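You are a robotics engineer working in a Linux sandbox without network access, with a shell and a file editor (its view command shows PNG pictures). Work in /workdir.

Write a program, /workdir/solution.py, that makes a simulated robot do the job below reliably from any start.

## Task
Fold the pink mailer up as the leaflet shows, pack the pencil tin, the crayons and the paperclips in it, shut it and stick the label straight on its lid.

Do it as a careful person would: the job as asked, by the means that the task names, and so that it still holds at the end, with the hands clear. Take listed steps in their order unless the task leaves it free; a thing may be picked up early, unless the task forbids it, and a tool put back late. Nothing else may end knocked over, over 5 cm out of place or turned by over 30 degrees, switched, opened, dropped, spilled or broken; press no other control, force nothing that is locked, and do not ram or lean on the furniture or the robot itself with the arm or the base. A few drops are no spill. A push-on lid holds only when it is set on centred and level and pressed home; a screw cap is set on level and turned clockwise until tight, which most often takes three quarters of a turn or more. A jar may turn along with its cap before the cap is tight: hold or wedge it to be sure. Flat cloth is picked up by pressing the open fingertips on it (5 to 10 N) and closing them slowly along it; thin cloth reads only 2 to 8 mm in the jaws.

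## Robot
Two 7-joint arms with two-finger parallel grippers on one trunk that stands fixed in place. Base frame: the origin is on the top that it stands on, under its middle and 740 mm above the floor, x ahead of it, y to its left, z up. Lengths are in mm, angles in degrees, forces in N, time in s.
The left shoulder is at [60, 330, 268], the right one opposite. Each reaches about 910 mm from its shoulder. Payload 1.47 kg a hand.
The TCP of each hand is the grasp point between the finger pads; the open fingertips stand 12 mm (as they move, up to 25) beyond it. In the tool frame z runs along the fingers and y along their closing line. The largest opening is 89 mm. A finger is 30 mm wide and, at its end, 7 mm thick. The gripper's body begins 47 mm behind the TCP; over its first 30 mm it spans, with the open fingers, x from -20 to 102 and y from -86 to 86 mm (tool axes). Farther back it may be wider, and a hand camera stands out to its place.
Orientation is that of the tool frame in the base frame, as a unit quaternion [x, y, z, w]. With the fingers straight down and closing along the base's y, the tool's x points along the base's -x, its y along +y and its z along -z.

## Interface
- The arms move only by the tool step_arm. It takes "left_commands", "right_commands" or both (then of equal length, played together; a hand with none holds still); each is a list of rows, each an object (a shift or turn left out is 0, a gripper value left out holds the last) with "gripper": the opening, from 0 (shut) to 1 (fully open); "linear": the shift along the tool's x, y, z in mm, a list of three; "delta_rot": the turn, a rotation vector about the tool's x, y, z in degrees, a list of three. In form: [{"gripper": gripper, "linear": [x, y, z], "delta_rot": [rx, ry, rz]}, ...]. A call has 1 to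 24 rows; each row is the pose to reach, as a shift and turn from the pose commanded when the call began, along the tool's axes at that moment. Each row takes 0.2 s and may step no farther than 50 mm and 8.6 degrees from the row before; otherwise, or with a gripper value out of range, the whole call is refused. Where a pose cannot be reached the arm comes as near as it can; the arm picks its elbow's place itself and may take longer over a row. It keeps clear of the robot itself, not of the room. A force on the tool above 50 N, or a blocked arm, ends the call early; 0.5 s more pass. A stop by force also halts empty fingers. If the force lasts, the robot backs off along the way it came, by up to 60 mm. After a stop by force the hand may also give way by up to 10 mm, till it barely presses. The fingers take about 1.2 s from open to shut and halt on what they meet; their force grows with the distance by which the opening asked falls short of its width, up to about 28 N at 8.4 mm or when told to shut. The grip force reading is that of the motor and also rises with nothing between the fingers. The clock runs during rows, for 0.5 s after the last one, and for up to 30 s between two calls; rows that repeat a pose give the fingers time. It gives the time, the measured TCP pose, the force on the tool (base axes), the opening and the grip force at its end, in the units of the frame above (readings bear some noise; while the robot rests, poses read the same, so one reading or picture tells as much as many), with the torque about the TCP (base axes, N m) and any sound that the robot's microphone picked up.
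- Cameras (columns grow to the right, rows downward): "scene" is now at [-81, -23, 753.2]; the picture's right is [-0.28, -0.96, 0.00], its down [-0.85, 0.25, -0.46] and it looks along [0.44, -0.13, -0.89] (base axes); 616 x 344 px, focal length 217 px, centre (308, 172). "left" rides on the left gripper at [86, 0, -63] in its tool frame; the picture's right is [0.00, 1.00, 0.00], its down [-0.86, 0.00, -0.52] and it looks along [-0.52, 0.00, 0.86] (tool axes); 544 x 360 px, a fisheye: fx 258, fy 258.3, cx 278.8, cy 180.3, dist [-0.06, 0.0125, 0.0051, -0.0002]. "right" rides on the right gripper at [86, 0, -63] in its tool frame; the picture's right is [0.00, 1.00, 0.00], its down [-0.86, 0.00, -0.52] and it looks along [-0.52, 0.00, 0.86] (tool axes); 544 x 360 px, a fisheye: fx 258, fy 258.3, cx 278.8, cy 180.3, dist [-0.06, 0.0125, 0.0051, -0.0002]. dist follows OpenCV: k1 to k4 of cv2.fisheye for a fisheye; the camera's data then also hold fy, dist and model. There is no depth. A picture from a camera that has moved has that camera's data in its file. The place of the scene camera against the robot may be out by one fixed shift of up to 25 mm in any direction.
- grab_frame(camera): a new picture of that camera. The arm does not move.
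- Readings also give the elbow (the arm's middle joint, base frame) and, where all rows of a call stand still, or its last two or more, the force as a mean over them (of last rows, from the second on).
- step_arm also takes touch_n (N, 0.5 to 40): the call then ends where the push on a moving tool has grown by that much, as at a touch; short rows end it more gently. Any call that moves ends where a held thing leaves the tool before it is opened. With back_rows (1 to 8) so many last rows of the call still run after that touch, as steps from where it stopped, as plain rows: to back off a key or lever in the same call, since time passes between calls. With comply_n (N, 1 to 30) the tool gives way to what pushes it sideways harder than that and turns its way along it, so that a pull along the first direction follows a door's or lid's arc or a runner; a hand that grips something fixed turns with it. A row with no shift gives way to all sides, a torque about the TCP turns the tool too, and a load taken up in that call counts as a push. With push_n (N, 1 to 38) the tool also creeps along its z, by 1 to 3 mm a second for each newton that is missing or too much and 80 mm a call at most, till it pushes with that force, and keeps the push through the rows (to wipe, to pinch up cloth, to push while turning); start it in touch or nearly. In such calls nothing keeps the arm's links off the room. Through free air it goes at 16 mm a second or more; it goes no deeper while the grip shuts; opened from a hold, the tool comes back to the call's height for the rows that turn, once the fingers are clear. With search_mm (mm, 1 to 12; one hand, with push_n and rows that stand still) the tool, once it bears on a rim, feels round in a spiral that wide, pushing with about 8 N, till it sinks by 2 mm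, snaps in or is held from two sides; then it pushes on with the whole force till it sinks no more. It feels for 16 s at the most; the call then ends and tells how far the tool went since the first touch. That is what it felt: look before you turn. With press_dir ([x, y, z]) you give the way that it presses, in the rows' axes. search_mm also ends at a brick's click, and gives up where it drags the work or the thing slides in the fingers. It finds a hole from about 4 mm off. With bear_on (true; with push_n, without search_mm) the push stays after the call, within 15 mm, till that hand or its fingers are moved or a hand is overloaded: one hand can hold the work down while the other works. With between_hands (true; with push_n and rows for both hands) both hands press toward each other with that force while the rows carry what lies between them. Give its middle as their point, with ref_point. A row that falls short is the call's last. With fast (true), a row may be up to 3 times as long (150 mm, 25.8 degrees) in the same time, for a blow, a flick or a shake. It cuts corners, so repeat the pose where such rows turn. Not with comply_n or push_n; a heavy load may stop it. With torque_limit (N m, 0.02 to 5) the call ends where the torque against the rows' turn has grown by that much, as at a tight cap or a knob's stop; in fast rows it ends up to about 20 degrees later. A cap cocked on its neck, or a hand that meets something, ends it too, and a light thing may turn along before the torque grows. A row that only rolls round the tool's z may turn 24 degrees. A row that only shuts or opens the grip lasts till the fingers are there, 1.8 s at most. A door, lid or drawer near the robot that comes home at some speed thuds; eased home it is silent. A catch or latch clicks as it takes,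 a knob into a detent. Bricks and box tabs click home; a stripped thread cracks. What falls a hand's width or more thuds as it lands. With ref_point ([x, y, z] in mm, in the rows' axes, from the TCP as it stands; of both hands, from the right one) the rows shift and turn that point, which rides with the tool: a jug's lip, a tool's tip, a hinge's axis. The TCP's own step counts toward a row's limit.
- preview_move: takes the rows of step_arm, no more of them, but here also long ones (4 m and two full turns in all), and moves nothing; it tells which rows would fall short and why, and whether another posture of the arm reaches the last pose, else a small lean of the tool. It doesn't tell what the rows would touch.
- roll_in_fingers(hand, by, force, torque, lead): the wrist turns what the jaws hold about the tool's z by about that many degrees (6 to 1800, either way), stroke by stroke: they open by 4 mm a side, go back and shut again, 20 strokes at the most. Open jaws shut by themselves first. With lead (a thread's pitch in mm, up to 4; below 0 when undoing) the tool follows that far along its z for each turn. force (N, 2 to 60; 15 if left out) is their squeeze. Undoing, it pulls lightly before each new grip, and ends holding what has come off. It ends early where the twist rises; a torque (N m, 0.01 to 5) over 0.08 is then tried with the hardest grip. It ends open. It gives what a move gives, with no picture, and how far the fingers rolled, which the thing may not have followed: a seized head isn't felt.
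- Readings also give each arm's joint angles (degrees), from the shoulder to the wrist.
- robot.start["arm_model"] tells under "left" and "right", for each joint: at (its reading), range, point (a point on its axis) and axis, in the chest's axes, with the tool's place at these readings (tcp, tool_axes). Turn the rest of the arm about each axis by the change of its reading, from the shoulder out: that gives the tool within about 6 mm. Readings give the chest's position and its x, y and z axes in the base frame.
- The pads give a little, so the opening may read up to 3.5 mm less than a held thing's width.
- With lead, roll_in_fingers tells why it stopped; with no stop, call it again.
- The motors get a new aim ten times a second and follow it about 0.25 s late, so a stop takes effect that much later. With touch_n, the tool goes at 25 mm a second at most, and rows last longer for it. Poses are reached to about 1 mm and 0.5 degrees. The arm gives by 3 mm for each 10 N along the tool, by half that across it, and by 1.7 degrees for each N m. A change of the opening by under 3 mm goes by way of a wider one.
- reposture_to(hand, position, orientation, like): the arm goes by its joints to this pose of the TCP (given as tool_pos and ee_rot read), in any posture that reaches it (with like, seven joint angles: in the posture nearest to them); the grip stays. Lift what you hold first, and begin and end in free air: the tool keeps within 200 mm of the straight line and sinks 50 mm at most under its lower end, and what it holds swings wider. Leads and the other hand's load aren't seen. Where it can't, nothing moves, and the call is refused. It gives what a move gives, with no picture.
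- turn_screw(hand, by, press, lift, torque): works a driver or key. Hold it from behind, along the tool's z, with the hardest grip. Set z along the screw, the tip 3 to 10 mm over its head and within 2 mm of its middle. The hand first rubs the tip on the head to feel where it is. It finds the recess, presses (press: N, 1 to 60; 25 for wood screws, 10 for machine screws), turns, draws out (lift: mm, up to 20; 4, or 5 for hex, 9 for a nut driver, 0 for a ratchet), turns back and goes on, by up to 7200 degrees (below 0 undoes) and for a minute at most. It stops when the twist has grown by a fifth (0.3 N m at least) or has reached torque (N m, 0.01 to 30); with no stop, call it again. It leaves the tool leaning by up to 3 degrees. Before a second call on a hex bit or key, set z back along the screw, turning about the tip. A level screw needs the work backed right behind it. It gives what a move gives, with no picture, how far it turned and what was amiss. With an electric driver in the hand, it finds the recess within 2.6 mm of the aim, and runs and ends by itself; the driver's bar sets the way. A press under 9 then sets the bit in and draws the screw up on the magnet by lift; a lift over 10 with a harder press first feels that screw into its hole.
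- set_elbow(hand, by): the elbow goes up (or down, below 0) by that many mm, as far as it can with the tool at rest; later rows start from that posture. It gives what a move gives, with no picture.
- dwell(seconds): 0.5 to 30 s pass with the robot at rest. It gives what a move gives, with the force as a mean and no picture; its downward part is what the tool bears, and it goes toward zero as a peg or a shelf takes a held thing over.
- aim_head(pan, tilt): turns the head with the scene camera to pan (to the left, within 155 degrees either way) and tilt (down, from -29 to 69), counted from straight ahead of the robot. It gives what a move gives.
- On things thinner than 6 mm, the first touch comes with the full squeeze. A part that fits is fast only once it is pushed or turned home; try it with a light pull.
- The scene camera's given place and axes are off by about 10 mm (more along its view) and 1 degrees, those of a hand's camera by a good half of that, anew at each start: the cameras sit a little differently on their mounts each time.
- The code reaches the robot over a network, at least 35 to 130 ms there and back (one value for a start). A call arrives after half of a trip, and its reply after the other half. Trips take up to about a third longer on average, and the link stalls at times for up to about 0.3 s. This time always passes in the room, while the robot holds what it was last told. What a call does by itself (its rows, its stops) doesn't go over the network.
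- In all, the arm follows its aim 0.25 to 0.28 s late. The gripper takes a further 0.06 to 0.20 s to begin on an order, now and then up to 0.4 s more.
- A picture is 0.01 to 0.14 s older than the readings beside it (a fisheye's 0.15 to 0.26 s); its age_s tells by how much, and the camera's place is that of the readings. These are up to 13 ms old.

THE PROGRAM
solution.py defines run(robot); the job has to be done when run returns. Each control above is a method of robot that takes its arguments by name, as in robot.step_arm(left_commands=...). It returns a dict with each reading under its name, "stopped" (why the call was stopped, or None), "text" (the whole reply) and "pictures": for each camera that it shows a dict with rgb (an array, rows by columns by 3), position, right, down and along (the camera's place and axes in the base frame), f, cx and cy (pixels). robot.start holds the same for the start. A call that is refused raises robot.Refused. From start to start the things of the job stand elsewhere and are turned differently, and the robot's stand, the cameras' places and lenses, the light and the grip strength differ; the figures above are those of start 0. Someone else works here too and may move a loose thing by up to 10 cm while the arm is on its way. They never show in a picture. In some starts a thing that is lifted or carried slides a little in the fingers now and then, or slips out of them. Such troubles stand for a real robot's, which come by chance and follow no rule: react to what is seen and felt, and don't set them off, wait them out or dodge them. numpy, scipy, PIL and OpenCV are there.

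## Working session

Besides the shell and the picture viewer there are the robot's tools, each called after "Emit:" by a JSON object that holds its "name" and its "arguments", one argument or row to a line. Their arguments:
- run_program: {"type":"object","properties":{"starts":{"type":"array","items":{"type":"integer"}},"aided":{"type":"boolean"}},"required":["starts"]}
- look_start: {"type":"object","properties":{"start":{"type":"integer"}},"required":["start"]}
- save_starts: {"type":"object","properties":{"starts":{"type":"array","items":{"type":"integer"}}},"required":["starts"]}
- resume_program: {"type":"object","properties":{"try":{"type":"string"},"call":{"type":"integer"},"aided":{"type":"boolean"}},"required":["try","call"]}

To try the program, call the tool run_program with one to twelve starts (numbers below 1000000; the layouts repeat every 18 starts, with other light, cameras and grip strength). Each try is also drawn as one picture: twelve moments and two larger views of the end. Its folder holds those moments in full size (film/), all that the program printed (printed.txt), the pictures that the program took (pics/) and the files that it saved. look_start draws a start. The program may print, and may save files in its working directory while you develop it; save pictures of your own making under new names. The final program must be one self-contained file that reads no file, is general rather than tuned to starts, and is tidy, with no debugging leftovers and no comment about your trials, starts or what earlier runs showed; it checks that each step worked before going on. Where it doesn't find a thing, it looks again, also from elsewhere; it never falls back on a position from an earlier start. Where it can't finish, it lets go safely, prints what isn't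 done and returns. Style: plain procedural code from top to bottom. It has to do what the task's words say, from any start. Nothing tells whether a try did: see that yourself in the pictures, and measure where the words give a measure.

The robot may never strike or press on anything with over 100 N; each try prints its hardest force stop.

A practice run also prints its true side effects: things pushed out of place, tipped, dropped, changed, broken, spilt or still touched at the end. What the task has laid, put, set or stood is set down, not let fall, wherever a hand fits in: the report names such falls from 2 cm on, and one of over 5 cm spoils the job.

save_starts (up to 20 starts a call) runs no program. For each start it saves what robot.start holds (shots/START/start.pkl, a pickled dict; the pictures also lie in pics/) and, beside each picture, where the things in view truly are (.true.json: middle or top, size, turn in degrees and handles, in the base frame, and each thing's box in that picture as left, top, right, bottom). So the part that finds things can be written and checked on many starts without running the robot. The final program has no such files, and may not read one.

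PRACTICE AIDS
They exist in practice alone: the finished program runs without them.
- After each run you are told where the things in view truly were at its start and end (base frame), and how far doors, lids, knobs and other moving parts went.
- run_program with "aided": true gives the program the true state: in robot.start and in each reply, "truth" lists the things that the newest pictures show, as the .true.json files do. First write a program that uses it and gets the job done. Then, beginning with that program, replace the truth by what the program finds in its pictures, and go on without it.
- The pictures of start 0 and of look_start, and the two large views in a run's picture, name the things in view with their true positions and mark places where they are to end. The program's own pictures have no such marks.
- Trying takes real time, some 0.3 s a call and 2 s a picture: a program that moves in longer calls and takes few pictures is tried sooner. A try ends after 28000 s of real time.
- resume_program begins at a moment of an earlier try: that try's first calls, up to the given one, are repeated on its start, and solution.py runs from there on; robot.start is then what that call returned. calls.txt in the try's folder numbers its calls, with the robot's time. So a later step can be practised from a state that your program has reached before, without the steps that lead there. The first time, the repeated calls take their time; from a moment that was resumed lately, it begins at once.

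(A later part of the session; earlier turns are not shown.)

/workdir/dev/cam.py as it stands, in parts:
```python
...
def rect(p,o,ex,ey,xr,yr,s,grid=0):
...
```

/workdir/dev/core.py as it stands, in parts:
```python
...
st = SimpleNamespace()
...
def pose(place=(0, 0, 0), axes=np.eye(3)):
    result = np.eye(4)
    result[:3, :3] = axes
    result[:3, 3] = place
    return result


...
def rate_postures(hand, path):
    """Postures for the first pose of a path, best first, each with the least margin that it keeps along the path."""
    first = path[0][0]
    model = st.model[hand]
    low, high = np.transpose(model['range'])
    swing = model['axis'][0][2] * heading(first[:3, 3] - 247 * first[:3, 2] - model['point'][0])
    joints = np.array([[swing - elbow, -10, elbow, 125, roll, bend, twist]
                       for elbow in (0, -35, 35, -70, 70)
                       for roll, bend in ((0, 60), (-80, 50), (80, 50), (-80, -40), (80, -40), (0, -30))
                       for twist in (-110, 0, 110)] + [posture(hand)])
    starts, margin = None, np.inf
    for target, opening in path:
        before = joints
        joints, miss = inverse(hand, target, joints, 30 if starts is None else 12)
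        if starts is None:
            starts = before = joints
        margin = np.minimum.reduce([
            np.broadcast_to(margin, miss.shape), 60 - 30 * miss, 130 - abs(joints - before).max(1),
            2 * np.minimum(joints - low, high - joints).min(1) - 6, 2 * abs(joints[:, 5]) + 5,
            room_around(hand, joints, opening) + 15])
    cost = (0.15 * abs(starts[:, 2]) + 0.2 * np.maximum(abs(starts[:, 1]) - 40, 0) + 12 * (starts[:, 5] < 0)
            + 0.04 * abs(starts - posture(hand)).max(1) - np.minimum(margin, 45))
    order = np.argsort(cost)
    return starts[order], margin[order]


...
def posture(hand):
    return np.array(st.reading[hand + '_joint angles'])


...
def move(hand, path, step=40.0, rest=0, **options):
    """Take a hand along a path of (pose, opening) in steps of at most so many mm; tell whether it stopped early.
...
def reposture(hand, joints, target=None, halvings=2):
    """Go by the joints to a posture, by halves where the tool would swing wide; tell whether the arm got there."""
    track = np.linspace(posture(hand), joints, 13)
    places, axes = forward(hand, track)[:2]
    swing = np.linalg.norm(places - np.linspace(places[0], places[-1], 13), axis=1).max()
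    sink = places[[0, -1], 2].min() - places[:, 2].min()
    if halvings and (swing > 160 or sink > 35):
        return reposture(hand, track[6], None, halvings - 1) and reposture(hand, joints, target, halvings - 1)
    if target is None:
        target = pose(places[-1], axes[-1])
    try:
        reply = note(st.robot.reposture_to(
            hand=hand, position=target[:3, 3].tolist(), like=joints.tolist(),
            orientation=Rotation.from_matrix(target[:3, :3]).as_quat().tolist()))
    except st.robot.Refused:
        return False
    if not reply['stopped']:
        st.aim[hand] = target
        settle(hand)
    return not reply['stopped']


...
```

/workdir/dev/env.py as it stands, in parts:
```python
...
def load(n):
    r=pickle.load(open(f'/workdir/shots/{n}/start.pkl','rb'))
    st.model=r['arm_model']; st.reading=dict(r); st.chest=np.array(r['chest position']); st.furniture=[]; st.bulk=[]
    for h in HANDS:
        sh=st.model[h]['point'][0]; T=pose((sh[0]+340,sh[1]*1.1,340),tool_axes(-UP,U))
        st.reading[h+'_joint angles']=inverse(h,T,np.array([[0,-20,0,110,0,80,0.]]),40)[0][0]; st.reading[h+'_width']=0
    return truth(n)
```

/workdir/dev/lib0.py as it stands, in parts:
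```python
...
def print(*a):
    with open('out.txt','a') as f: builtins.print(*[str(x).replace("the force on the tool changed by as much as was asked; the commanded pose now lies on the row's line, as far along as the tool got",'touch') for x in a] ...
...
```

```bash
cd /workdir && cat dev/fake.py dev/env.py /tmp/t.py /tmp/g.py dev/cam.py dev/mont.py
```

```text
import sys,pickle,numpy as np,os
sys.path.insert(0,'/workdir'); os.makedirs('/tmp/fk',exist_ok=True); os.chdir('/tmp/fk')
import solution as S, json, glob
from scipy.spatial.transform import Rotation
def truth(s):
    T={}
    for f in glob.glob(f'/workdir/shots/{s}/pics/*.true.json'):
        for t in json.load(open(f))['things']: T[t['name']]=t
    return list(T.values())
class Fake:
    class Refused(Exception): pass
    def __init__(s,n):
        s.start=pickle.load(open(f'/workdir/shots/{n}/start.pkl','rb')); s.start['truth']=truth(n); s.r={k:v for k,v in s.start.items() if k not in('pictures','arm_model')}
    def put(s,h,T,q):
        d=T[:3,3]-s.r[h+'_tool_pos']
        if np.linalg.norm(d)>.01: s.r[h+'_contact_force']=(-12*d/np.linalg.norm(d)).tolist()
        q,miss=S.inverse(h,T,np.array([q]),10)
        s.r=dict(s.r); s.r[h+'_tool_pos']=T[:3,3].tolist(); s.r[h+'_ee_rot']=Rotation.from_matrix(T[:3,:3]).as_quat().tolist(); s.r[h+'_joint angles']=q[0].round(1).tolist()
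    def reposture_to(s,hand,position,orientation,like):
        s.put(hand,S.pose(position,Rotation.from_quat(orientation).as_matrix()),like); s.r['time']+=2; return s.r
    def step_arm(s,**kw):
        s.r['heard']='click'*('push_n' in kw)
        for h in S.HANDS:
            if h+'_commands' in kw:
                T0=S.pose(s.r[h+'_tool_pos'],Rotation.from_quat(s.r[h+'_ee_rot']).as_matrix())
                for c in kw[h+'_commands']:
                    s.put(h,T0@S.pose(c['linear'],S.spin(c['delta_rot'])),s.r[h+'_joint angles']); s.r[h+'_width']=max(3,c['gripper']*89); s.r['time']+=.2
        return s.r
    def dwell(s,**k): return s.r
    def aim_head(s,**k): return s.r
    def grab_frame(s,camera): return {'pictures':{camera:s.start['pictures'][camera]}}
_rp=S.rate_postures
def rp(hand,path):
    q,m=_rp(hand,path); print(sys._getframe(2).f_code.co_name,hand,np.round(path[0][0][:3,3]),np.round(q[0]),'margin',round(m[0])); return q,m
_lo=S.locate; S.locate=lambda: hasattr(S.st,'mailer') or _lo()
S.rate_postures=rp; S.D=lambda t:None
if __name__=='__main__':
    for n in sys.argv[1:]:
        open('out.txt','w'); S.run(Fake(int(n))); print(''.join(l for l in open('out.txt') if 'EXTRA' not in l))
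import sys,pickle,json,glob,numpy as np
sys.path.insert(0,'/workdir')
import solution as S
from solution import *
def truth(s):
    T={}
    for f in glob.glob(f'/workdir/runs/014_start{s}/*.pkl'):
        try:
            d=pickle.load(open(f,'rb'))
            for t in (d[2].values() if isinstance(d[2],dict) else d[2]): T[t['name']]=t
        except Exception as e: pass
    for f in glob.glob(f'/workdir/shots/{s}/pics/*.true.json'):
        for t in json.load(open(f))['things']: T[t['name']]=t
    return T
def load(n):
    r=pickle.load(open(f'/workdir/shots/{n}/start.pkl','rb'))
    st.model=r['arm_model']; st.reading=dict(r); st.chest=np.array(r['chest position']); st.furniture=[]; st.bulk=[]
    for h in HANDS:
        sh=st.model[h]['point'][0]; T=pose((sh[0]+340,sh[1]*1.1,340),tool_axes(-UP,U))
        st.reading[h+'_joint angles']=inverse(h,T,np.array([[0,-20,0,110,0,80,0.]]),40)[0][0]; st.reading[h+'_width']=0
    return truth(n)
import sys; sys.path.insert(0,'/workdir/dev'); import fake
from fake import S,Fake
S.st.mailer=S.flat_pose(364,-129,89.2); S.main=lambda:(setattr(S.st,'bulk',[]),S.park('left'),S.tail())
open('out.txt','w'); S.run(Fake(0)); print(''.join(l for l in open('out.txt') if 'EXTRA' not in l))
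import sys; sys.path.insert(0,'/workdir/dev')
from env import *
for n in range(18):
    T=load(n); s=f'{n} M{np.round(T["pink mailer"]["centre"][:2])},{T["pink mailer"]["yaw"]:.0f}: '
    for k in ('pencil tin','crayons','paperclips'):
        if k not in T: s+=k[:3]+' ? '; continue
        t=T[k]; F=flat_pose(*t['centre'][:2],t['yaw']); res=None
        for phi in (0,15,-15,30,-30,45,-45,60,-60):
            for h in (('right','left') if t['centre'][1]<0 else HANDS):
                for cam in (1,-1):
                  for roll in ((0,) if phi==0 else (0,7,-7)):
                    g=F@tips_at((0,0,3+15*abs(sin(phi))),spin(U*roll)@leaning(U,phi,cam*U),60)[0]
                    q,m=rate_postures(h,[(g@pose((0,0,-60)),70),(g,70)])
                    if m[0]>22 and not res: res=(h[0],phi,roll,round(m[0]))
                if res: break
            if res: break
        s+=f"{k[:3]}({t['centre'][0]:.0f},{t['centre'][1]:.0f},{t['yaw']:.0f}){'' if res and res[1]==0 and res[0]=='r' else res} "
    print(s)
import numpy as np,cv2,pickle
def project(p,X):
    X=np.asarray(X,float); d=X-p['position']; x=d@p['right']; y=d@p['down']; z=d@p['along']
    if 'dist' in p:
        r=np.hypot(x,y)+1e-9; t=np.arctan2(r,z); k=p['dist']; td=t*(1+k[0]*t**2+k[1]*t**4+k[2]*t**6+k[3]*t**8)
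        return np.stack([p['f']*td*x/r+p['cx'],p['fy']*td*y/r+p['cy']],-1)
    z=np.maximum(z,1e-3)
    return np.stack([p['f']*x/z+p['cx'],p['f']*y/z+p['cy']],-1)
def rect(p,o,ex,ey,xr,yr,s,grid=0):
    xs=np.arange(xr[0],xr[1],1/s); ys=np.arange(yr[0],yr[1],1/s)
    X=np.array(o,float)+xs[None,:,None]*np.array(ex,float)+ys[:,None,None]*np.array(ey,float)
    uv=project(p,X).astype(np.float32); im=cv2.remap(np.ascontiguousarray(p['rgb'][:,:,::-1]),uv[...,0],uv[...,1],cv2.INTER_CUBIC)
    if grid:
        im=np.clip(255*(im/255.)**0.7*1.1,0,255).astype(np.uint8); ov=im.copy()
        for x in range(int(np.ceil(xr[0]/grid))*grid,xr[1],grid):
            c=int((x-xr[0])*s); cv2.line(ov,(c,0),(c,9999),(255,255,0),1); cv2.putText(im,str(x),(c+1,10),0,0.35,(0,255,255)); cv2.putText(ov,str(x),(c+1,10),0,0.35,(0,255,255))
        for y in range(int(np.ceil(yr[0]/grid))*grid,yr[1],grid):
            c=int((y-yr[0])*s); cv2.line(ov,(0,c),(9999,c),(255,255,0),1); cv2.putText(im,str(y),(0,c-1),0,0.35,(0,255,255)); cv2.putText(ov,str(y),(0,c-1),0,0.35,(0,255,255))
        im=cv2.addWeighted(im,0.75,ov,0.25,0)
    return im
import sys,cv2,numpy as np
# mont.py cols scale files...
cols=int(sys.argv[1]); sc=float(sys.argv[2]); ims=[]
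for f in sys.argv[3:]:
    im=cv2.imread(f); im=cv2.resize(im,None,fx=sc,fy=sc,interpolation=cv2.INTER_AREA if sc<1 else cv2.INTER_CUBIC)
    cv2.putText(im,f[-34:-4],(3,12),0,0.4,(0,255,255),1); ims.append(im)
H=max(i.shape[0] for i in ims); W=max(i.shape[1] for i in ims)
out=np.zeros((H*((len(ims)+cols-1)//cols),W*cols,3),np.uint8)
for k,i in enumerate(ims): out[k//cols*H:k//cols*H+i.shape[0],k%cols*W:k%cols*W+i.shape[1]]=i
cv2.imwrite('/workdir/pics/a.png',out)
```

```bash
cd /workdir && python - <<'E'
s=open('dev/core.py').read()
s=s.replace("""    except st.robot.Refused:
        return False
    if not reply['stopped']:""","""    except st.robot.Refused:
        way = [pose(*stop) for stop in zip(places[1:-1], axes[1:-1])] + [target]
        return not move(hand, [(stop, st.opening[hand]) for stop in way])
    if not reply['stopped']:""")
s=s.replace("""    cost = (0.15 * abs(starts[:, 2]) + 0.2 * np.maximum(abs(starts[:, 1]) - 40, 0) + 12 * (starts[:, 5] < 0)
            + 0.04 * abs(starts - posture(hand)).max(1) - np.minimum(margin, 45))
""","""    margin = np.minimum(margin, 45) - (starts[:, 5] < 0) * np.interp(abs(starts[:, 4]), (60, 120), (8, 20))
    cost = (0.15 * abs(starts[:, 2]) + 0.2 * np.maximum(abs(starts[:, 1]) - 40, 0)
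            + 0.04 * abs(starts - posture(hand)).max(1) - margin)
""")
open('dev/core.py','w').write(s)
E
./b core job dbg x5; python /tmp/t.py 2>&1 | grep -v plan_packing | grep -v listcomp | tail -30
```

```text
19:36:05
pack right [ 150. -480.  130.] [ -86.    2.   -4.  146. -159.  -58. -142.] margin 6
pack right [ 132. -458.  130.] [-11. -53. -66. 158. 157. -54. -91.] margin -8
pack right [ 196. -494.  130.] [-61. -20.  -0. 154.  11.  74.  31.] margin 21
pack right [ 167. -490.  130.] [-75. -29.  -0. 161.  17.  73.  12.] margin 9
pack left [ 368. -160.  153.] [ 99.  54. -71.  83.  56.  89.  25.] margin -37
pack right [ 159. -485.  128.] [ 25. -58. -79. 145. 147. -65. -85.] margin 24
pack right [ 368. -160.  158.] [109. -43. -75. 135. -35.  73.  58.] margin 45
pack right [ 377. -113.  172.] [128. -37. -81. 126. -36.  79. -24.] margin 45
pack right [ 377. -145.  172.] [  60.   20.  -49.  111. -150.  -64.  -91.] margin 24
pack right [  42. -573.  138.] [-27. -60. -58. 156. -48.  84.  11.] margin 27
pack right [  18. -533.  138.] [-43. -38. -46. 155. 149. -48.  -6.] margin 20
pack right [  52. -590.  135.] [-12. -51. -66. 147. -45.  87.  14.] margin 41
pack left [ 377. -113.  172.] [ 49.  16.   1. 108.  15.  55. 131.] margin -25
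pack left [ 377. -145.  172.] [ 56.  33.  -1.  79.   1.  81. -36.] margin -85
pack right [  52. -590.  135.] [-12. -51. -66. 147. -45.  87.  14.] margin 41
pack right [ 377. -113.  177.] [124. -27. -80. 126. -28.  75. -31.] margin 45
take_front_wall right [ 437. -183.  169.] [ 16. -11.  -3. 141.  26.  48.  87.] margin 40
crease_tuck_flap left [302.  36. 315.] [ 30. -41.  -1. 154.  62.  54.  85.] margin 45
fold_wing left [259. 101. 213.] [   5.  -41.   -1.  176.   79.   75. -133.] margin 5
park right [ 400. -363.  340.] [ -5. -27.  -0. 124.  -0.  83.  -5.] margin 45
take_front_wall left [439. -77. 169.] [ 43.  12.   0. 117.  23.  40. 116.] margin 41
fold_wing right [ 252. -356.  213.] [  13.  -27.  -68.  151.   24.   94. -139.] margin 33
hold_ridge right [ 391. -326.  122.] [-35.  17.   0. 135.  52.  89. -67.] margin 45
shut_lid left [ 276. -108.  300.] [-10. -39.  74. 122.   4.  52. 153.] margin 10
plan 40 ('right', 0, 10, 0, [np.float64(44.02351553313167)])
plan 18 ('right', 180, 28, 0, [np.float64(44.64878820849313)])
plan 37 ('right', 0, 19, 0, [np.float64(45.0), np.float64(24.028532789970086)])
ridge [-138.8 -114.7   87.9]
end 113.20000000000081 real 7 cpu 7
```

Emit:
{"name": "resume_program", "arguments": {
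  "try": "055_start18",
  "call": 221,
  "aided": true
}}

```text
start 18: the program ran to its end; ended at 662 s after 123 calls; force stops 0; side effects: order box left side is still touched; picture: runs/058_start18/film.png
truly, at the start (base frame, mm): pink mailer middle [274.0, -97.0, 2.0], turned 91.0 degrees; pencil tin middle [30.0, -553.0, 8.0], turned -59.0 degrees; pink mailer inside top [270.0, -97.0, 3.0], turned 91.0 degrees; crayons middle [338.0, -481.0, 9.0], turned -88.0 degrees; paperclips middle [188.0, -430.0, 8.0], turned 61.0 degrees; label middle [266.0, 286.0, 75.0], turned 62.0 degrees; pink mailer front wall middle [376.0, -94.0, 2.0], turned to 0.0 degrees (shut 90.0, open 0.0); pink mailer right front ear middle [371.0, 39.0, 2.0], turned to -0.0 degrees (shut 90.0, open 0.0); pink mailer left front ear middle [378.0, -228.0, 2.0], turned to -0.0 degrees (shut 90.0, open 0.0); pink mailer right outer wall middle [271.0, 49.0, 2.0], turned to -0.0 degrees (shut 90.0, open 0.0); pink mailer right wall top middle [270.0, 90.0, 2.0], turned to 0.0 degrees (shut 90.0, open 0.0); pink mailer left outer wall middle [278.0, -243.0, 2.0], turned to -0.0 degrees (shut 90.0, open 0.0); pink mailer right inner wall middle [269.0, 130.0, 2.0], turned to 0.0 degrees (shut 90.0, open 0.0); pink mailer left wall top middle [279.0, -284.0, 2.0], turned to 0.0 degrees (shut 90.0, open 0.0); pink mailer back wall middle [173.0, -100.0, 2.0], turned to -0.0 degrees (shut 90.0, open 0.0); pink mailer right back ear middle [171.0, 34.0, 2.0], turned to 0.0 degrees (shut 90.0, open 0.0)
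truly, at the end (base frame, mm): pink mailer middle [368.0, -123.0, 2.0], turned 89.0 degrees; label middle [266.0, 286.0, 75.0], turned 62.0 degrees; pink mailer left wall top middle [367.0, -228.0, 77.0], turned to 88.7 degrees (shut 90.0, open 0.0); pink mailer left front ear middle [402.0, -228.0, 38.0], turned to 89.6 degrees (shut 90.0, open 0.0); pink mailer left outer wall middle [367.0, -231.0, 39.0], turned to 89.7 degrees (shut 90.0, open 0.0); pink mailer left inner wall middle [367.0, -224.0, 40.0], turned to 90.8 degrees (shut 90.0, open 0.0); pink mailer lid middle [368.0, -123.0, 74.0], turned to 90.9 degrees (shut 90.0, open 0.0); pink mailer tuck flap middle [429.0, -124.0, 38.0], turned to 88.7 degrees (shut 90.0, open 0.0); pink mailer front wall middle [433.0, -124.0, 39.0], turned to 89.2 degrees (shut 90.0, open 0.0); pink mailer back wall middle [305.0, -122.0, 39.0], turned to 91.0 degrees (shut 90.0, open 0.0); pink mailer right wall top middle [369.0, -18.0, 77.0], turned to 85.5 degrees (shut 90.0, open 0.0); pink mailer right lid wing middle [368.0, -30.0, 46.0], turned to 97.5 degrees (shut 90.0, open 0.0); pink mailer right inner wall middle [369.0, -21.0, 40.0], turned to 94.0 degrees (shut 90.0, open 0.0); pink mailer right outer wall middle [369.0, -14.0, 39.0], turned to 89.7 degrees (shut 90.0, open 0.0)
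truly, parts that move: pink mailer front wall turns from 90 (shut) to 0 (open) degrees: 0 at the start, 0 to 90.4 on the way, 89.2 at the end; pink mailer right front ear turns from 90 (shut) to 0 (open) degrees: -0 at the start, -0 to 89.6 on the way, 89.6 at the end; pink mailer left front ear turns from 90 (shut) to 0 (open) degrees: -0 at the start, -0 to 90 on the way, 89.6 at the end; pink mailer right outer wall turns from 90 (shut) to 0 (open) degrees: -0 at the start, -0 to 89.7 on the way, 89.7 at the end; pink mailer right wall top turns from 90 (shut) to 0 (open) degrees: 0 at the start, 0 to 85.8 on the way, 85.5 at the end; pink mailer left outer wall turns from 90 (shut) to 0 (open) degrees: -0 at the start, -0 to 90.3 on the way, 89.7 at the end; pink mailer right inner wall turns from 90 (shut) to 0 (open) degrees: 0 at the start, 0 to 94 on the way, 94 at the end; pink mailer left wall top turns from 90 (shut) to 0 (open) degrees: 0 at the start, 0 to 88.8 on the way, 88.7 at the end
```

```bash
cd /workdir && ./o +1
```

```text
19:44
runs/058_start18
#1 428s in d(0,0,0.0) F90 B86 -be90 -o90 -t89 -i91 +t86 L[0,0,0]w0 R[0,-0,0]w30
#2 428s box d(0,0,0.0)  L[0,0,0]w0 R[0,-0,0]w30
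plan 40 ('right', 0, 10, 0, [np.float64(44.25511118597758)])
#7 437s gripped d(0,0,0.0)  L[-0,-0,-0]w0 R[-0,0,0]w48
#8 439s lifted d(0,0,0.0)  L[0,-0,-0]w0 R[0,0,-0]w48
#11 446s down 1.6 d(0,-0,0.1) +be90 +o90 +i94 L[-0,0,-0]w0 R[-0,-0,-0]w48
#15 450s [28.  7. 12.] -1.0 0 d(0,-0,0.1)  L[0,-0,0]w0 R[0,-0,0]w60
plan 18 ('right', 180, 28, 0, [np.float64(44.885495933256124)])
#21 463s gripped d(0,-1,-0.0)  L[-0,-0,-0]w0 R[0,-0,0]w48
#22 465s lifted d(0,-1,-0.0)  L[-0,0,0]w0 R[0,0,0]w48
  #24 REFUSED reposture_to it found no way there; nothing moved [ 578. -425.  267.] [ 66. -52. -76. 140.  56.   4. -12.]
#28 476s down 13.7 d(0,-0,0.1)  L[0,-0,0]w0 R[0,0,-1]w48
#32 480s [-32.  -2.  11.] 179.0 0 d(0,-1,-0.0)  L[-0,0,-0]w0 R[1,-0,0]w59
plan 37 ('right', 0, 19, 0, [np.float64(45.0), np.float64(23.95373704549479)])
#36 488s gripped d(0,-1,0.0)  L[-0,0,-0]w0 R[0,0,0]w50
#37 490s lifted d(0,-1,0.0)  L[-0,0,0]w0 R[0,0,-0]w50
#41 499s down 11.0 d(0,-0,0.1)  L[0,-0,-0]w0 R[-0,-0,-0]w50
#45 504s [17. -9. 28.] 88.0 0 d(0,-0,0.1)  L[0,-0,-0]w0 R[-0,-0,-0]w59
#49 511s pinch d(-0,0,0.2) -fe90 L[0,0,-0]w0 R[-0,-0,0]w3
#53 520s tuck pinched d(-0,-0,-0.1) L5 L[-0,0,0]w3 R[-0,-0,1]w3
#54 522s tuck0 d(-0,1,0.4) z2 tilt1 T35 L[-0,-1,-0]w3 R[1,2,2]w3
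#55 526s tuck5 d(0,0,0.3) L0 T88 L[-0,-1,1]w3 R[1,2,0]w3
#56 528s tuck10 d(0,0,0.3) T128 L[0,-0,3]w3 R[1,2,0]w3
#60 537s tuck left d(-0,0,-0.0) T73 L[-0,-0,0]w25 R[-0,-1,-0]w3
#64 547s wing0 d(0,-0,-0.8) B92 +w46 L[1,1,-0]w0 R[-1,-1,0]w3
#65 549s wing5 d(-0,0,0.1) +w119 L[1,-0,0]w0 R[-1,1,0]w3
#66 551s wing10 d(-0,0,0.3) L-5 +w171 L[0,-1,-0]w0 R[-0,1,0]w3
#67 556s held d(-0,0,0.2) B89 +w168 L[0,-1,0]w0 R[-0,1,0]w3
#69 558s rest d(-0,0,-0.0) L-1 +w98 L[0,0,-0]w0 R[-1,-0,1]w3
#77 578s pinch d(-0,1,-0.2)  L[0,-0,-0]w3 R[-0,0,-0]w0
#80 584s wing0 d(-1,0,0.6) z2 tilt1 B92 -w47 L[0,-1,-0]w3 R[-1,1,-0]w0
#81 586s wing5 d(0,1,-0.3) L1 -w119 L[1,0,0]w3 R[-1,-0,0]w0
#82 588s wing10 d(0,1,-0.4) L-5 -w167 L[0,1,-0]w3 R[-0,-1,0]w0
#83 593s held d(0,0,-0.2) B89 L[0,1,-0]w3 R[-0,-1,0]w0
#85 596s rest d(-0,0,-0.1) L-1 -w98 L[0,0,-0]w3 R[-0,-0,-0]w0
ridge [-104.7  -32.    82]
#93 610s astride d(-0,0,0.2) L1 T66 L[-0,-0,-0]w62 R[-0,2,12]w0
#94 612s shut0 d(-0,0,0.2) L3 T84 L[0,-0,0]w53 R[-1,2,12]w0
#95 613s shut1 d(-0,0,0.2) L5 T96 L[0,0,1]w50 R[-0,1,12]w0
#96 615s shut2 d(-0,0,0.2) B91 L8 T108 L[0,0,1]w46 R[-0,1,12]w0
  #97 STOP stopped in row 4 (left hand): the held thing left the tool; the commanded pose is now the measured one
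#98 618s shut3 d(-0,0,0.2) L19 T111 L[2,1,3]w46 R[-0,1,12]w0
#99 620s shut4 d(-0,0,0.2) L29 L[1,0,3]w49 R[-0,1,12]w0
#100 622s shut5 d(-0,0,0.2) L37 L[-0,-0,4]w50 R[-0,1,12]w0
#101 623s shut6 d(-0,0,0.2) L48 L[0,-1,4]w53 R[-0,1,12]w0
#102 625s shut7 d(-0,0,0.2) L53 T108 L[-0,-0,3]w58 R[-0,1,12]w0
#103 626s shut8 d(-0,0,0.2) L60 L[1,-2,3]w60 R[-0,1,12]w0
#104 628s shut9 d(-0,0,0.2) L65 L[-0,-2,4]w65 R[-0,1,12]w0
#107 629s home0 d(-0,0,0.3) L69 T104 +fe90 L[-0,-0,2]w80 R[-1,1,11]w0
#108 631s home1 d(4,-1,0.2) L77 T100 L[1,0,2]w84 R[-2,-0,1]w0
#109 632s home2 d(5,-2,0.1) L86 T94 L[-0,0,2]w84 R[-0,-0,-0]w0
#110 634s home3 d(5,-2,0.1) L88 T92 L[-0,-0,2]w80 R[0,0,-0]w0
#114 639s let go d(5,-2,0.1)  L[-0,0,0]w80 R[-0,0,-0]w0
#116 643s near d(6,-2,0.1)  L[-0,-0,-0]w0 R[-0,-0,0]w0
#117 646s pressed 74.2 d(6,-2,0.1) L91 T89 L[0,0,2]w0 R[-0,-0,-0]w0
#118 649s pressed 74.0 d(5,-3,0.3)  L[3,3,11]w0 R[-0,-0,-0]w0
#123 662s shut d(5,-3,0.3)  L[-0,0,0]w0 R[-0,0,-0]w0
end 661.8 real 368 cpu 6
```

View /workdir/runs/058_start18/film.png

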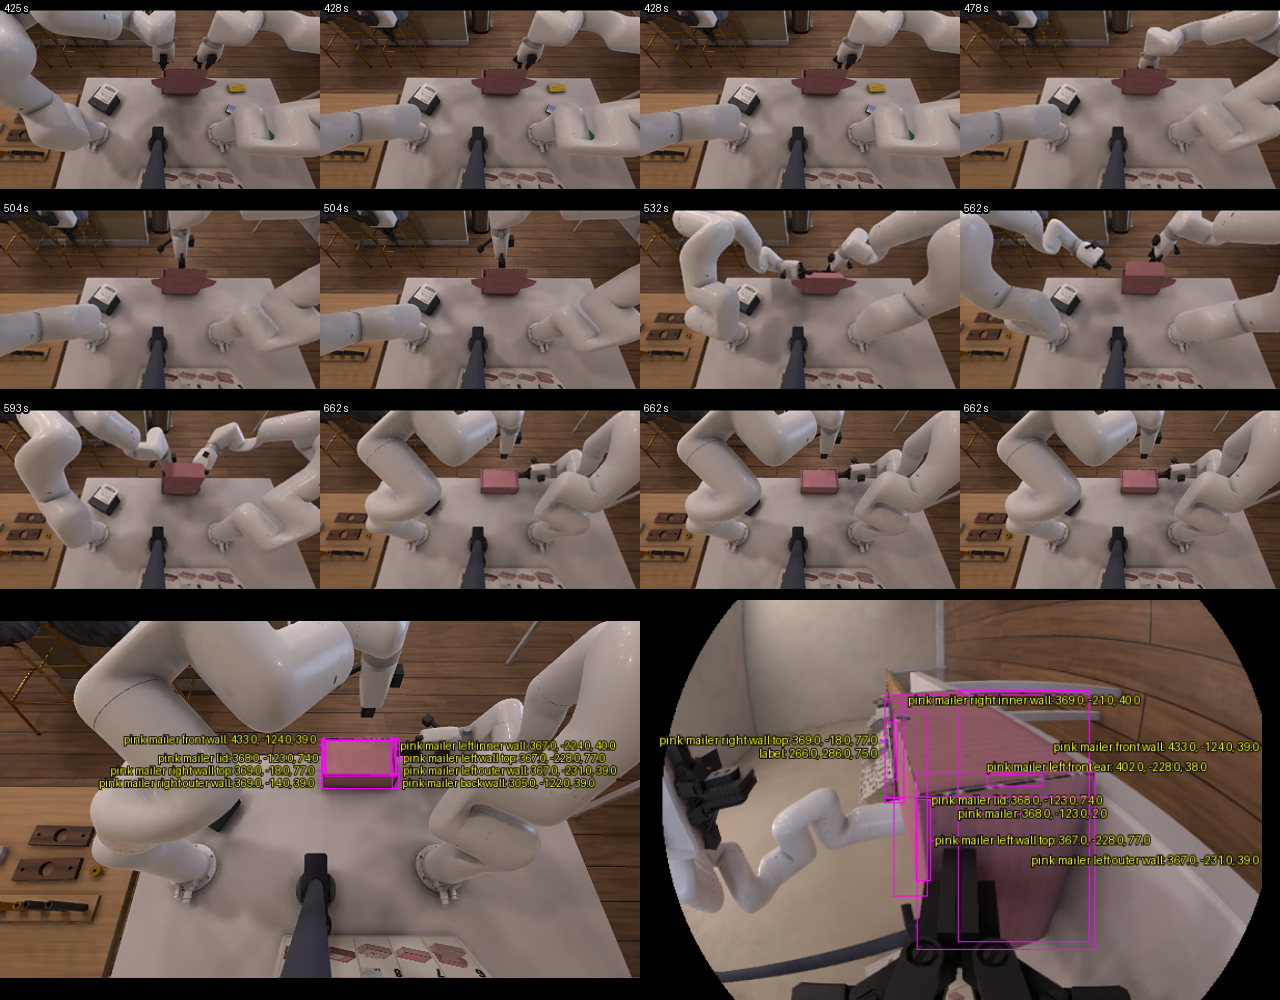

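```bash
cd /workdir; python dev/mont.py 3 0.9 runs/058_start18/{packedpen,wing1,tucked,tucked2,shut2,shut3}.png
```

```text
(no output)
```

View /workdir/pics/a.png

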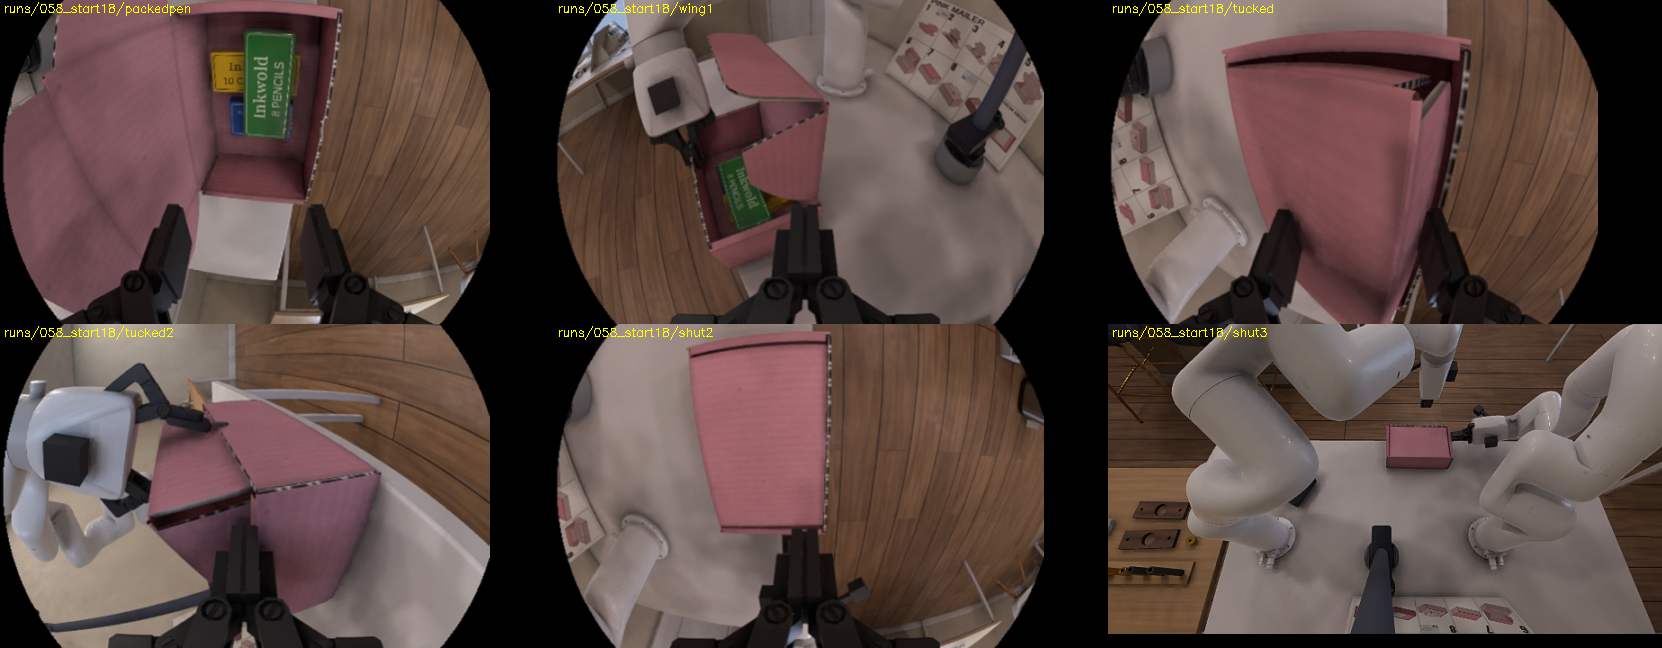

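```bash
cd /workdir && cat > /tmp/top.py <<'E'
import sys; sys.path.insert(0,'/workdir/dev')
from env import *
from cam import *
ims=[]
for n in map(int,sys.argv[1:]):
    r=pickle.load(open(f'/workdir/shots/{n}/start.pkl','rb')); p={k:(np.array(v) if isinstance(v,list) else v) for k,v in r['pictures']['scene'].items()}
    im=rect(p,(0,0,0),(0,-1,0),(-1,0,0),(-800,800),(-700,300),0.4,100)
    for y in (330,-330): cv2.circle(im,(int((800-y)*.4),int((700-60)*.4)),26,(0,0,255),1)
    cv2.circle(im,(320,int(710*.4)),20,(0,0,255),1)
    cv2.putText(im,str(n),(30,50),0,1,(0,0,255),2); ims.append(im)
while len(ims)%3: ims.append(0*ims[0])
cv2.imwrite('/workdir/pics/a.png',np.vstack([np.hstack(ims[i:i+3]) for i in range(0,len(ims),3)]))
E
python /tmp/top.py 2 4 8 12 13 14 15 16 17
```

```text
(no output)
```

View /workdir/pics/a.png

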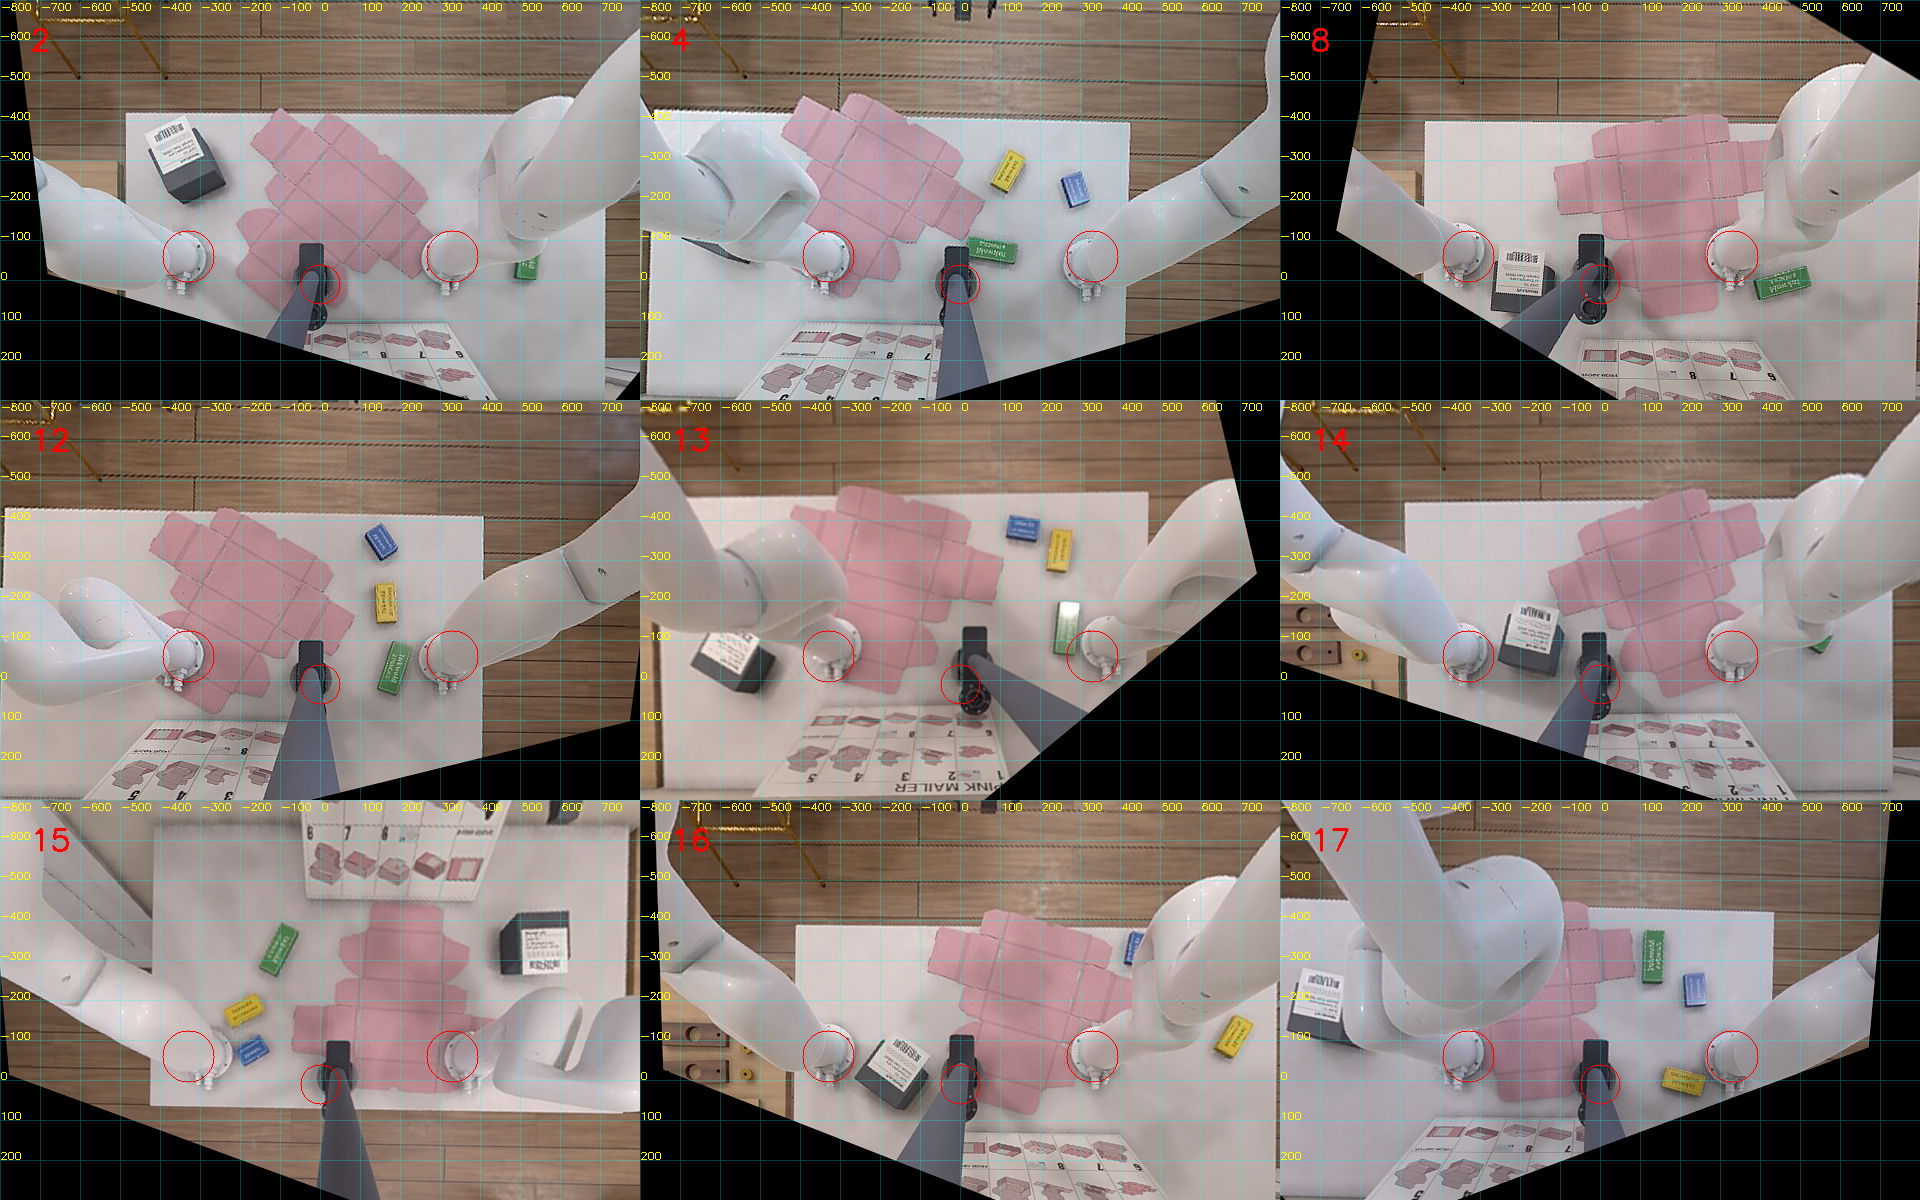

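```bash
cd /workdir && python - <<'E'
import pickle,numpy as np
d=pickle.load(open('runs/014_start3/cal_left0.pkl','rb'))
print(type(d),len(d)); p=d[0]; print({k:(v if k!='rgb' else v.shape) for k,v in p.items()}); print(list(d[1].keys()) if isinstance(d[1],dict) else d[1]); T=d[2]; print(type(T)); 
for t in (T.values() if isinstance(T,dict) else T):
    if 'mailer ' not in t['name']: print(t)
d=pickle.load(open('runs/014_start3/scene.pkl','rb'));p=d[0]; print({k:(v if k!='rgb' else v.shape) for k,v in p.items()}); T=d[2]
for t in (T.values() if isinstance(T,dict) else T):
    if 'mailer ' not in t['name']: print(t)
E
ls runs/014_start3; python dev/mont.py 3 0.9 runs/014_start3/{scene,park_left,park_right,cal_left0,cal_left1,cal_left2}.png runs/014_start{7,9,5}/park_right.png
```

```text
<class 'tuple'> 3
{'position': array([207.7,  28.2, 353.3]), 'right': array([-6.586e-01,  7.525e-01, -3.000e-04]), 'down': array([0.6435, 0.5634, 0.5182]), 'along': array([ 0.3901,  0.3411, -0.8553]), 'f': 258.0, 'cx': 278.8, 'cy': 180.3, 'fy': 258.3, 'dist': array([-0.06  ,  0.0125,  0.0051, -0.0002]), 'model': 'fisheye', 'age_s': 0.187, 'rgb': (360, 544, 3)}
['stopped', 'time', 'left_tool_pos', 'left_ee_rot', 'left_contact_force', 'left_mean force', 'left_wrist_torque', 'left_width', 'left_grip_force', 'left_joint angles', 'left_elbow', 'right_tool_pos', 'right_ee_rot', 'right_contact_force', 'right_mean force', 'right_wrist_torque', 'right_width', 'right_grip_force', 'right_joint angles', 'right_elbow', 'chest position', 'chest axes', 'head pan, tilt', 'truth']
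<class 'dict'>
{'name': 'pink mailer', 'centre': [314.0, 82.0, 2.0], 'size': [216.0, 128.0, 3.0], 'yaw': 85.0, 'tilt': 0, 'foot_top_z': [0.0, 3.0], 't': 16.1}
{'name': 'pencil tin', 'centre': [-3.0, -163.0, 8.0], 'size': [125.0, 50.0, 16.0], 'yaw': -160.0, 'tilt': 0, 'foot_top_z': [0.0, 16.0], 't': 16.1}
{'name': 'crayons', 'centre': [171.0, -269.0, 9.0], 'size': [95.0, 48.0, 17.0], 'yaw': -67.0, 'tilt': 0, 'foot_top_z': [0.0, 17.0], 't': 16.1}
{'name': 'paperclips', 'centre': [343.0, -298.0, 8.0], 'size': [75.0, 48.0, 16.0], 'yaw': -35.0, 'tilt': 0, 'foot_top_z': [0.0, 16.0], 't': 16.1}
{'name': 'label', 'centre': [97.0, 487.0, 75.0], 'size': [100.0, 100.0, 0.0], 'yaw': 99.0, 'tilt': 0, 'foot_top_z': [74.0, 76.0], 't': 16.1}
{'position': array([-8.220e+01, -1.000e-01,  7.498e+02]), 'right': array([-0.0014, -1.    ,  0.    ]), 'down': array([-0.9059,  0.0013, -0.4234]), 'along': array([ 4.234e-01, -6.000e-04, -9.059e-01]), 'f': 231.4, 'cx': 308.0, 'cy': 172.0, 'age_s': 0.109, 'rgb': (344, 616, 3)}
{'name': 'pink mailer', 'centre': [314.0, 82.0, 2.0], 'size': [216.0, 128.0, 3.0], 'yaw': 85.0, 'tilt': 0, 'foot_top_z': [0.0, 3.0], 't': 12.5}
{'name': 'pencil tin', 'centre': [-3.0, -163.0, 8.0], 'size': [125.0, 50.0, 16.0], 'yaw': -160.0, 'tilt': 0, 'foot_top_z': [0.0, 16.0], 't': 12.5}
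{'name': 'crayons', 'centre': [171.0, -269.0, 9.0], 'size': [95.0, 48.0, 17.0], 'yaw': -67.0, 'tilt': 0, 'foot_top_z': [0.0, 17.0], 't': 12.5}
{'name': 'paperclips', 'centre': [343.0, -298.0, 8.0], 'size': [75.0, 48.0, 16.0], 'yaw': -35.0, 'tilt': 0, 'foot_top_z': [0.0, 16.0], 't': 12.5}
{'name': 'label', 'centre': [97.0, 487.0, 75.0], 'size': [100.0, 100.0, 0.0], 'yaw': 99.0, 'tilt': 0, 'foot_top_z': [74.0, 76.0], 't': 12.5}
cal_left0.pkl
cal_left0.png
cal_left1.pkl
cal_left1.png
cal_left2.pkl
cal_left2.png
cal_right0.pkl
cal_right0.png
cal_right1.pkl
cal_right1.png
cal_right2.pkl
cal_right2.png
calls.txt
film
film.png
log.pkl
out.txt
park_left.pkl
park_left.png
park_right.pkl
park_right.png
pics
printed.txt
scene.pkl
scene.png
solution.py
```

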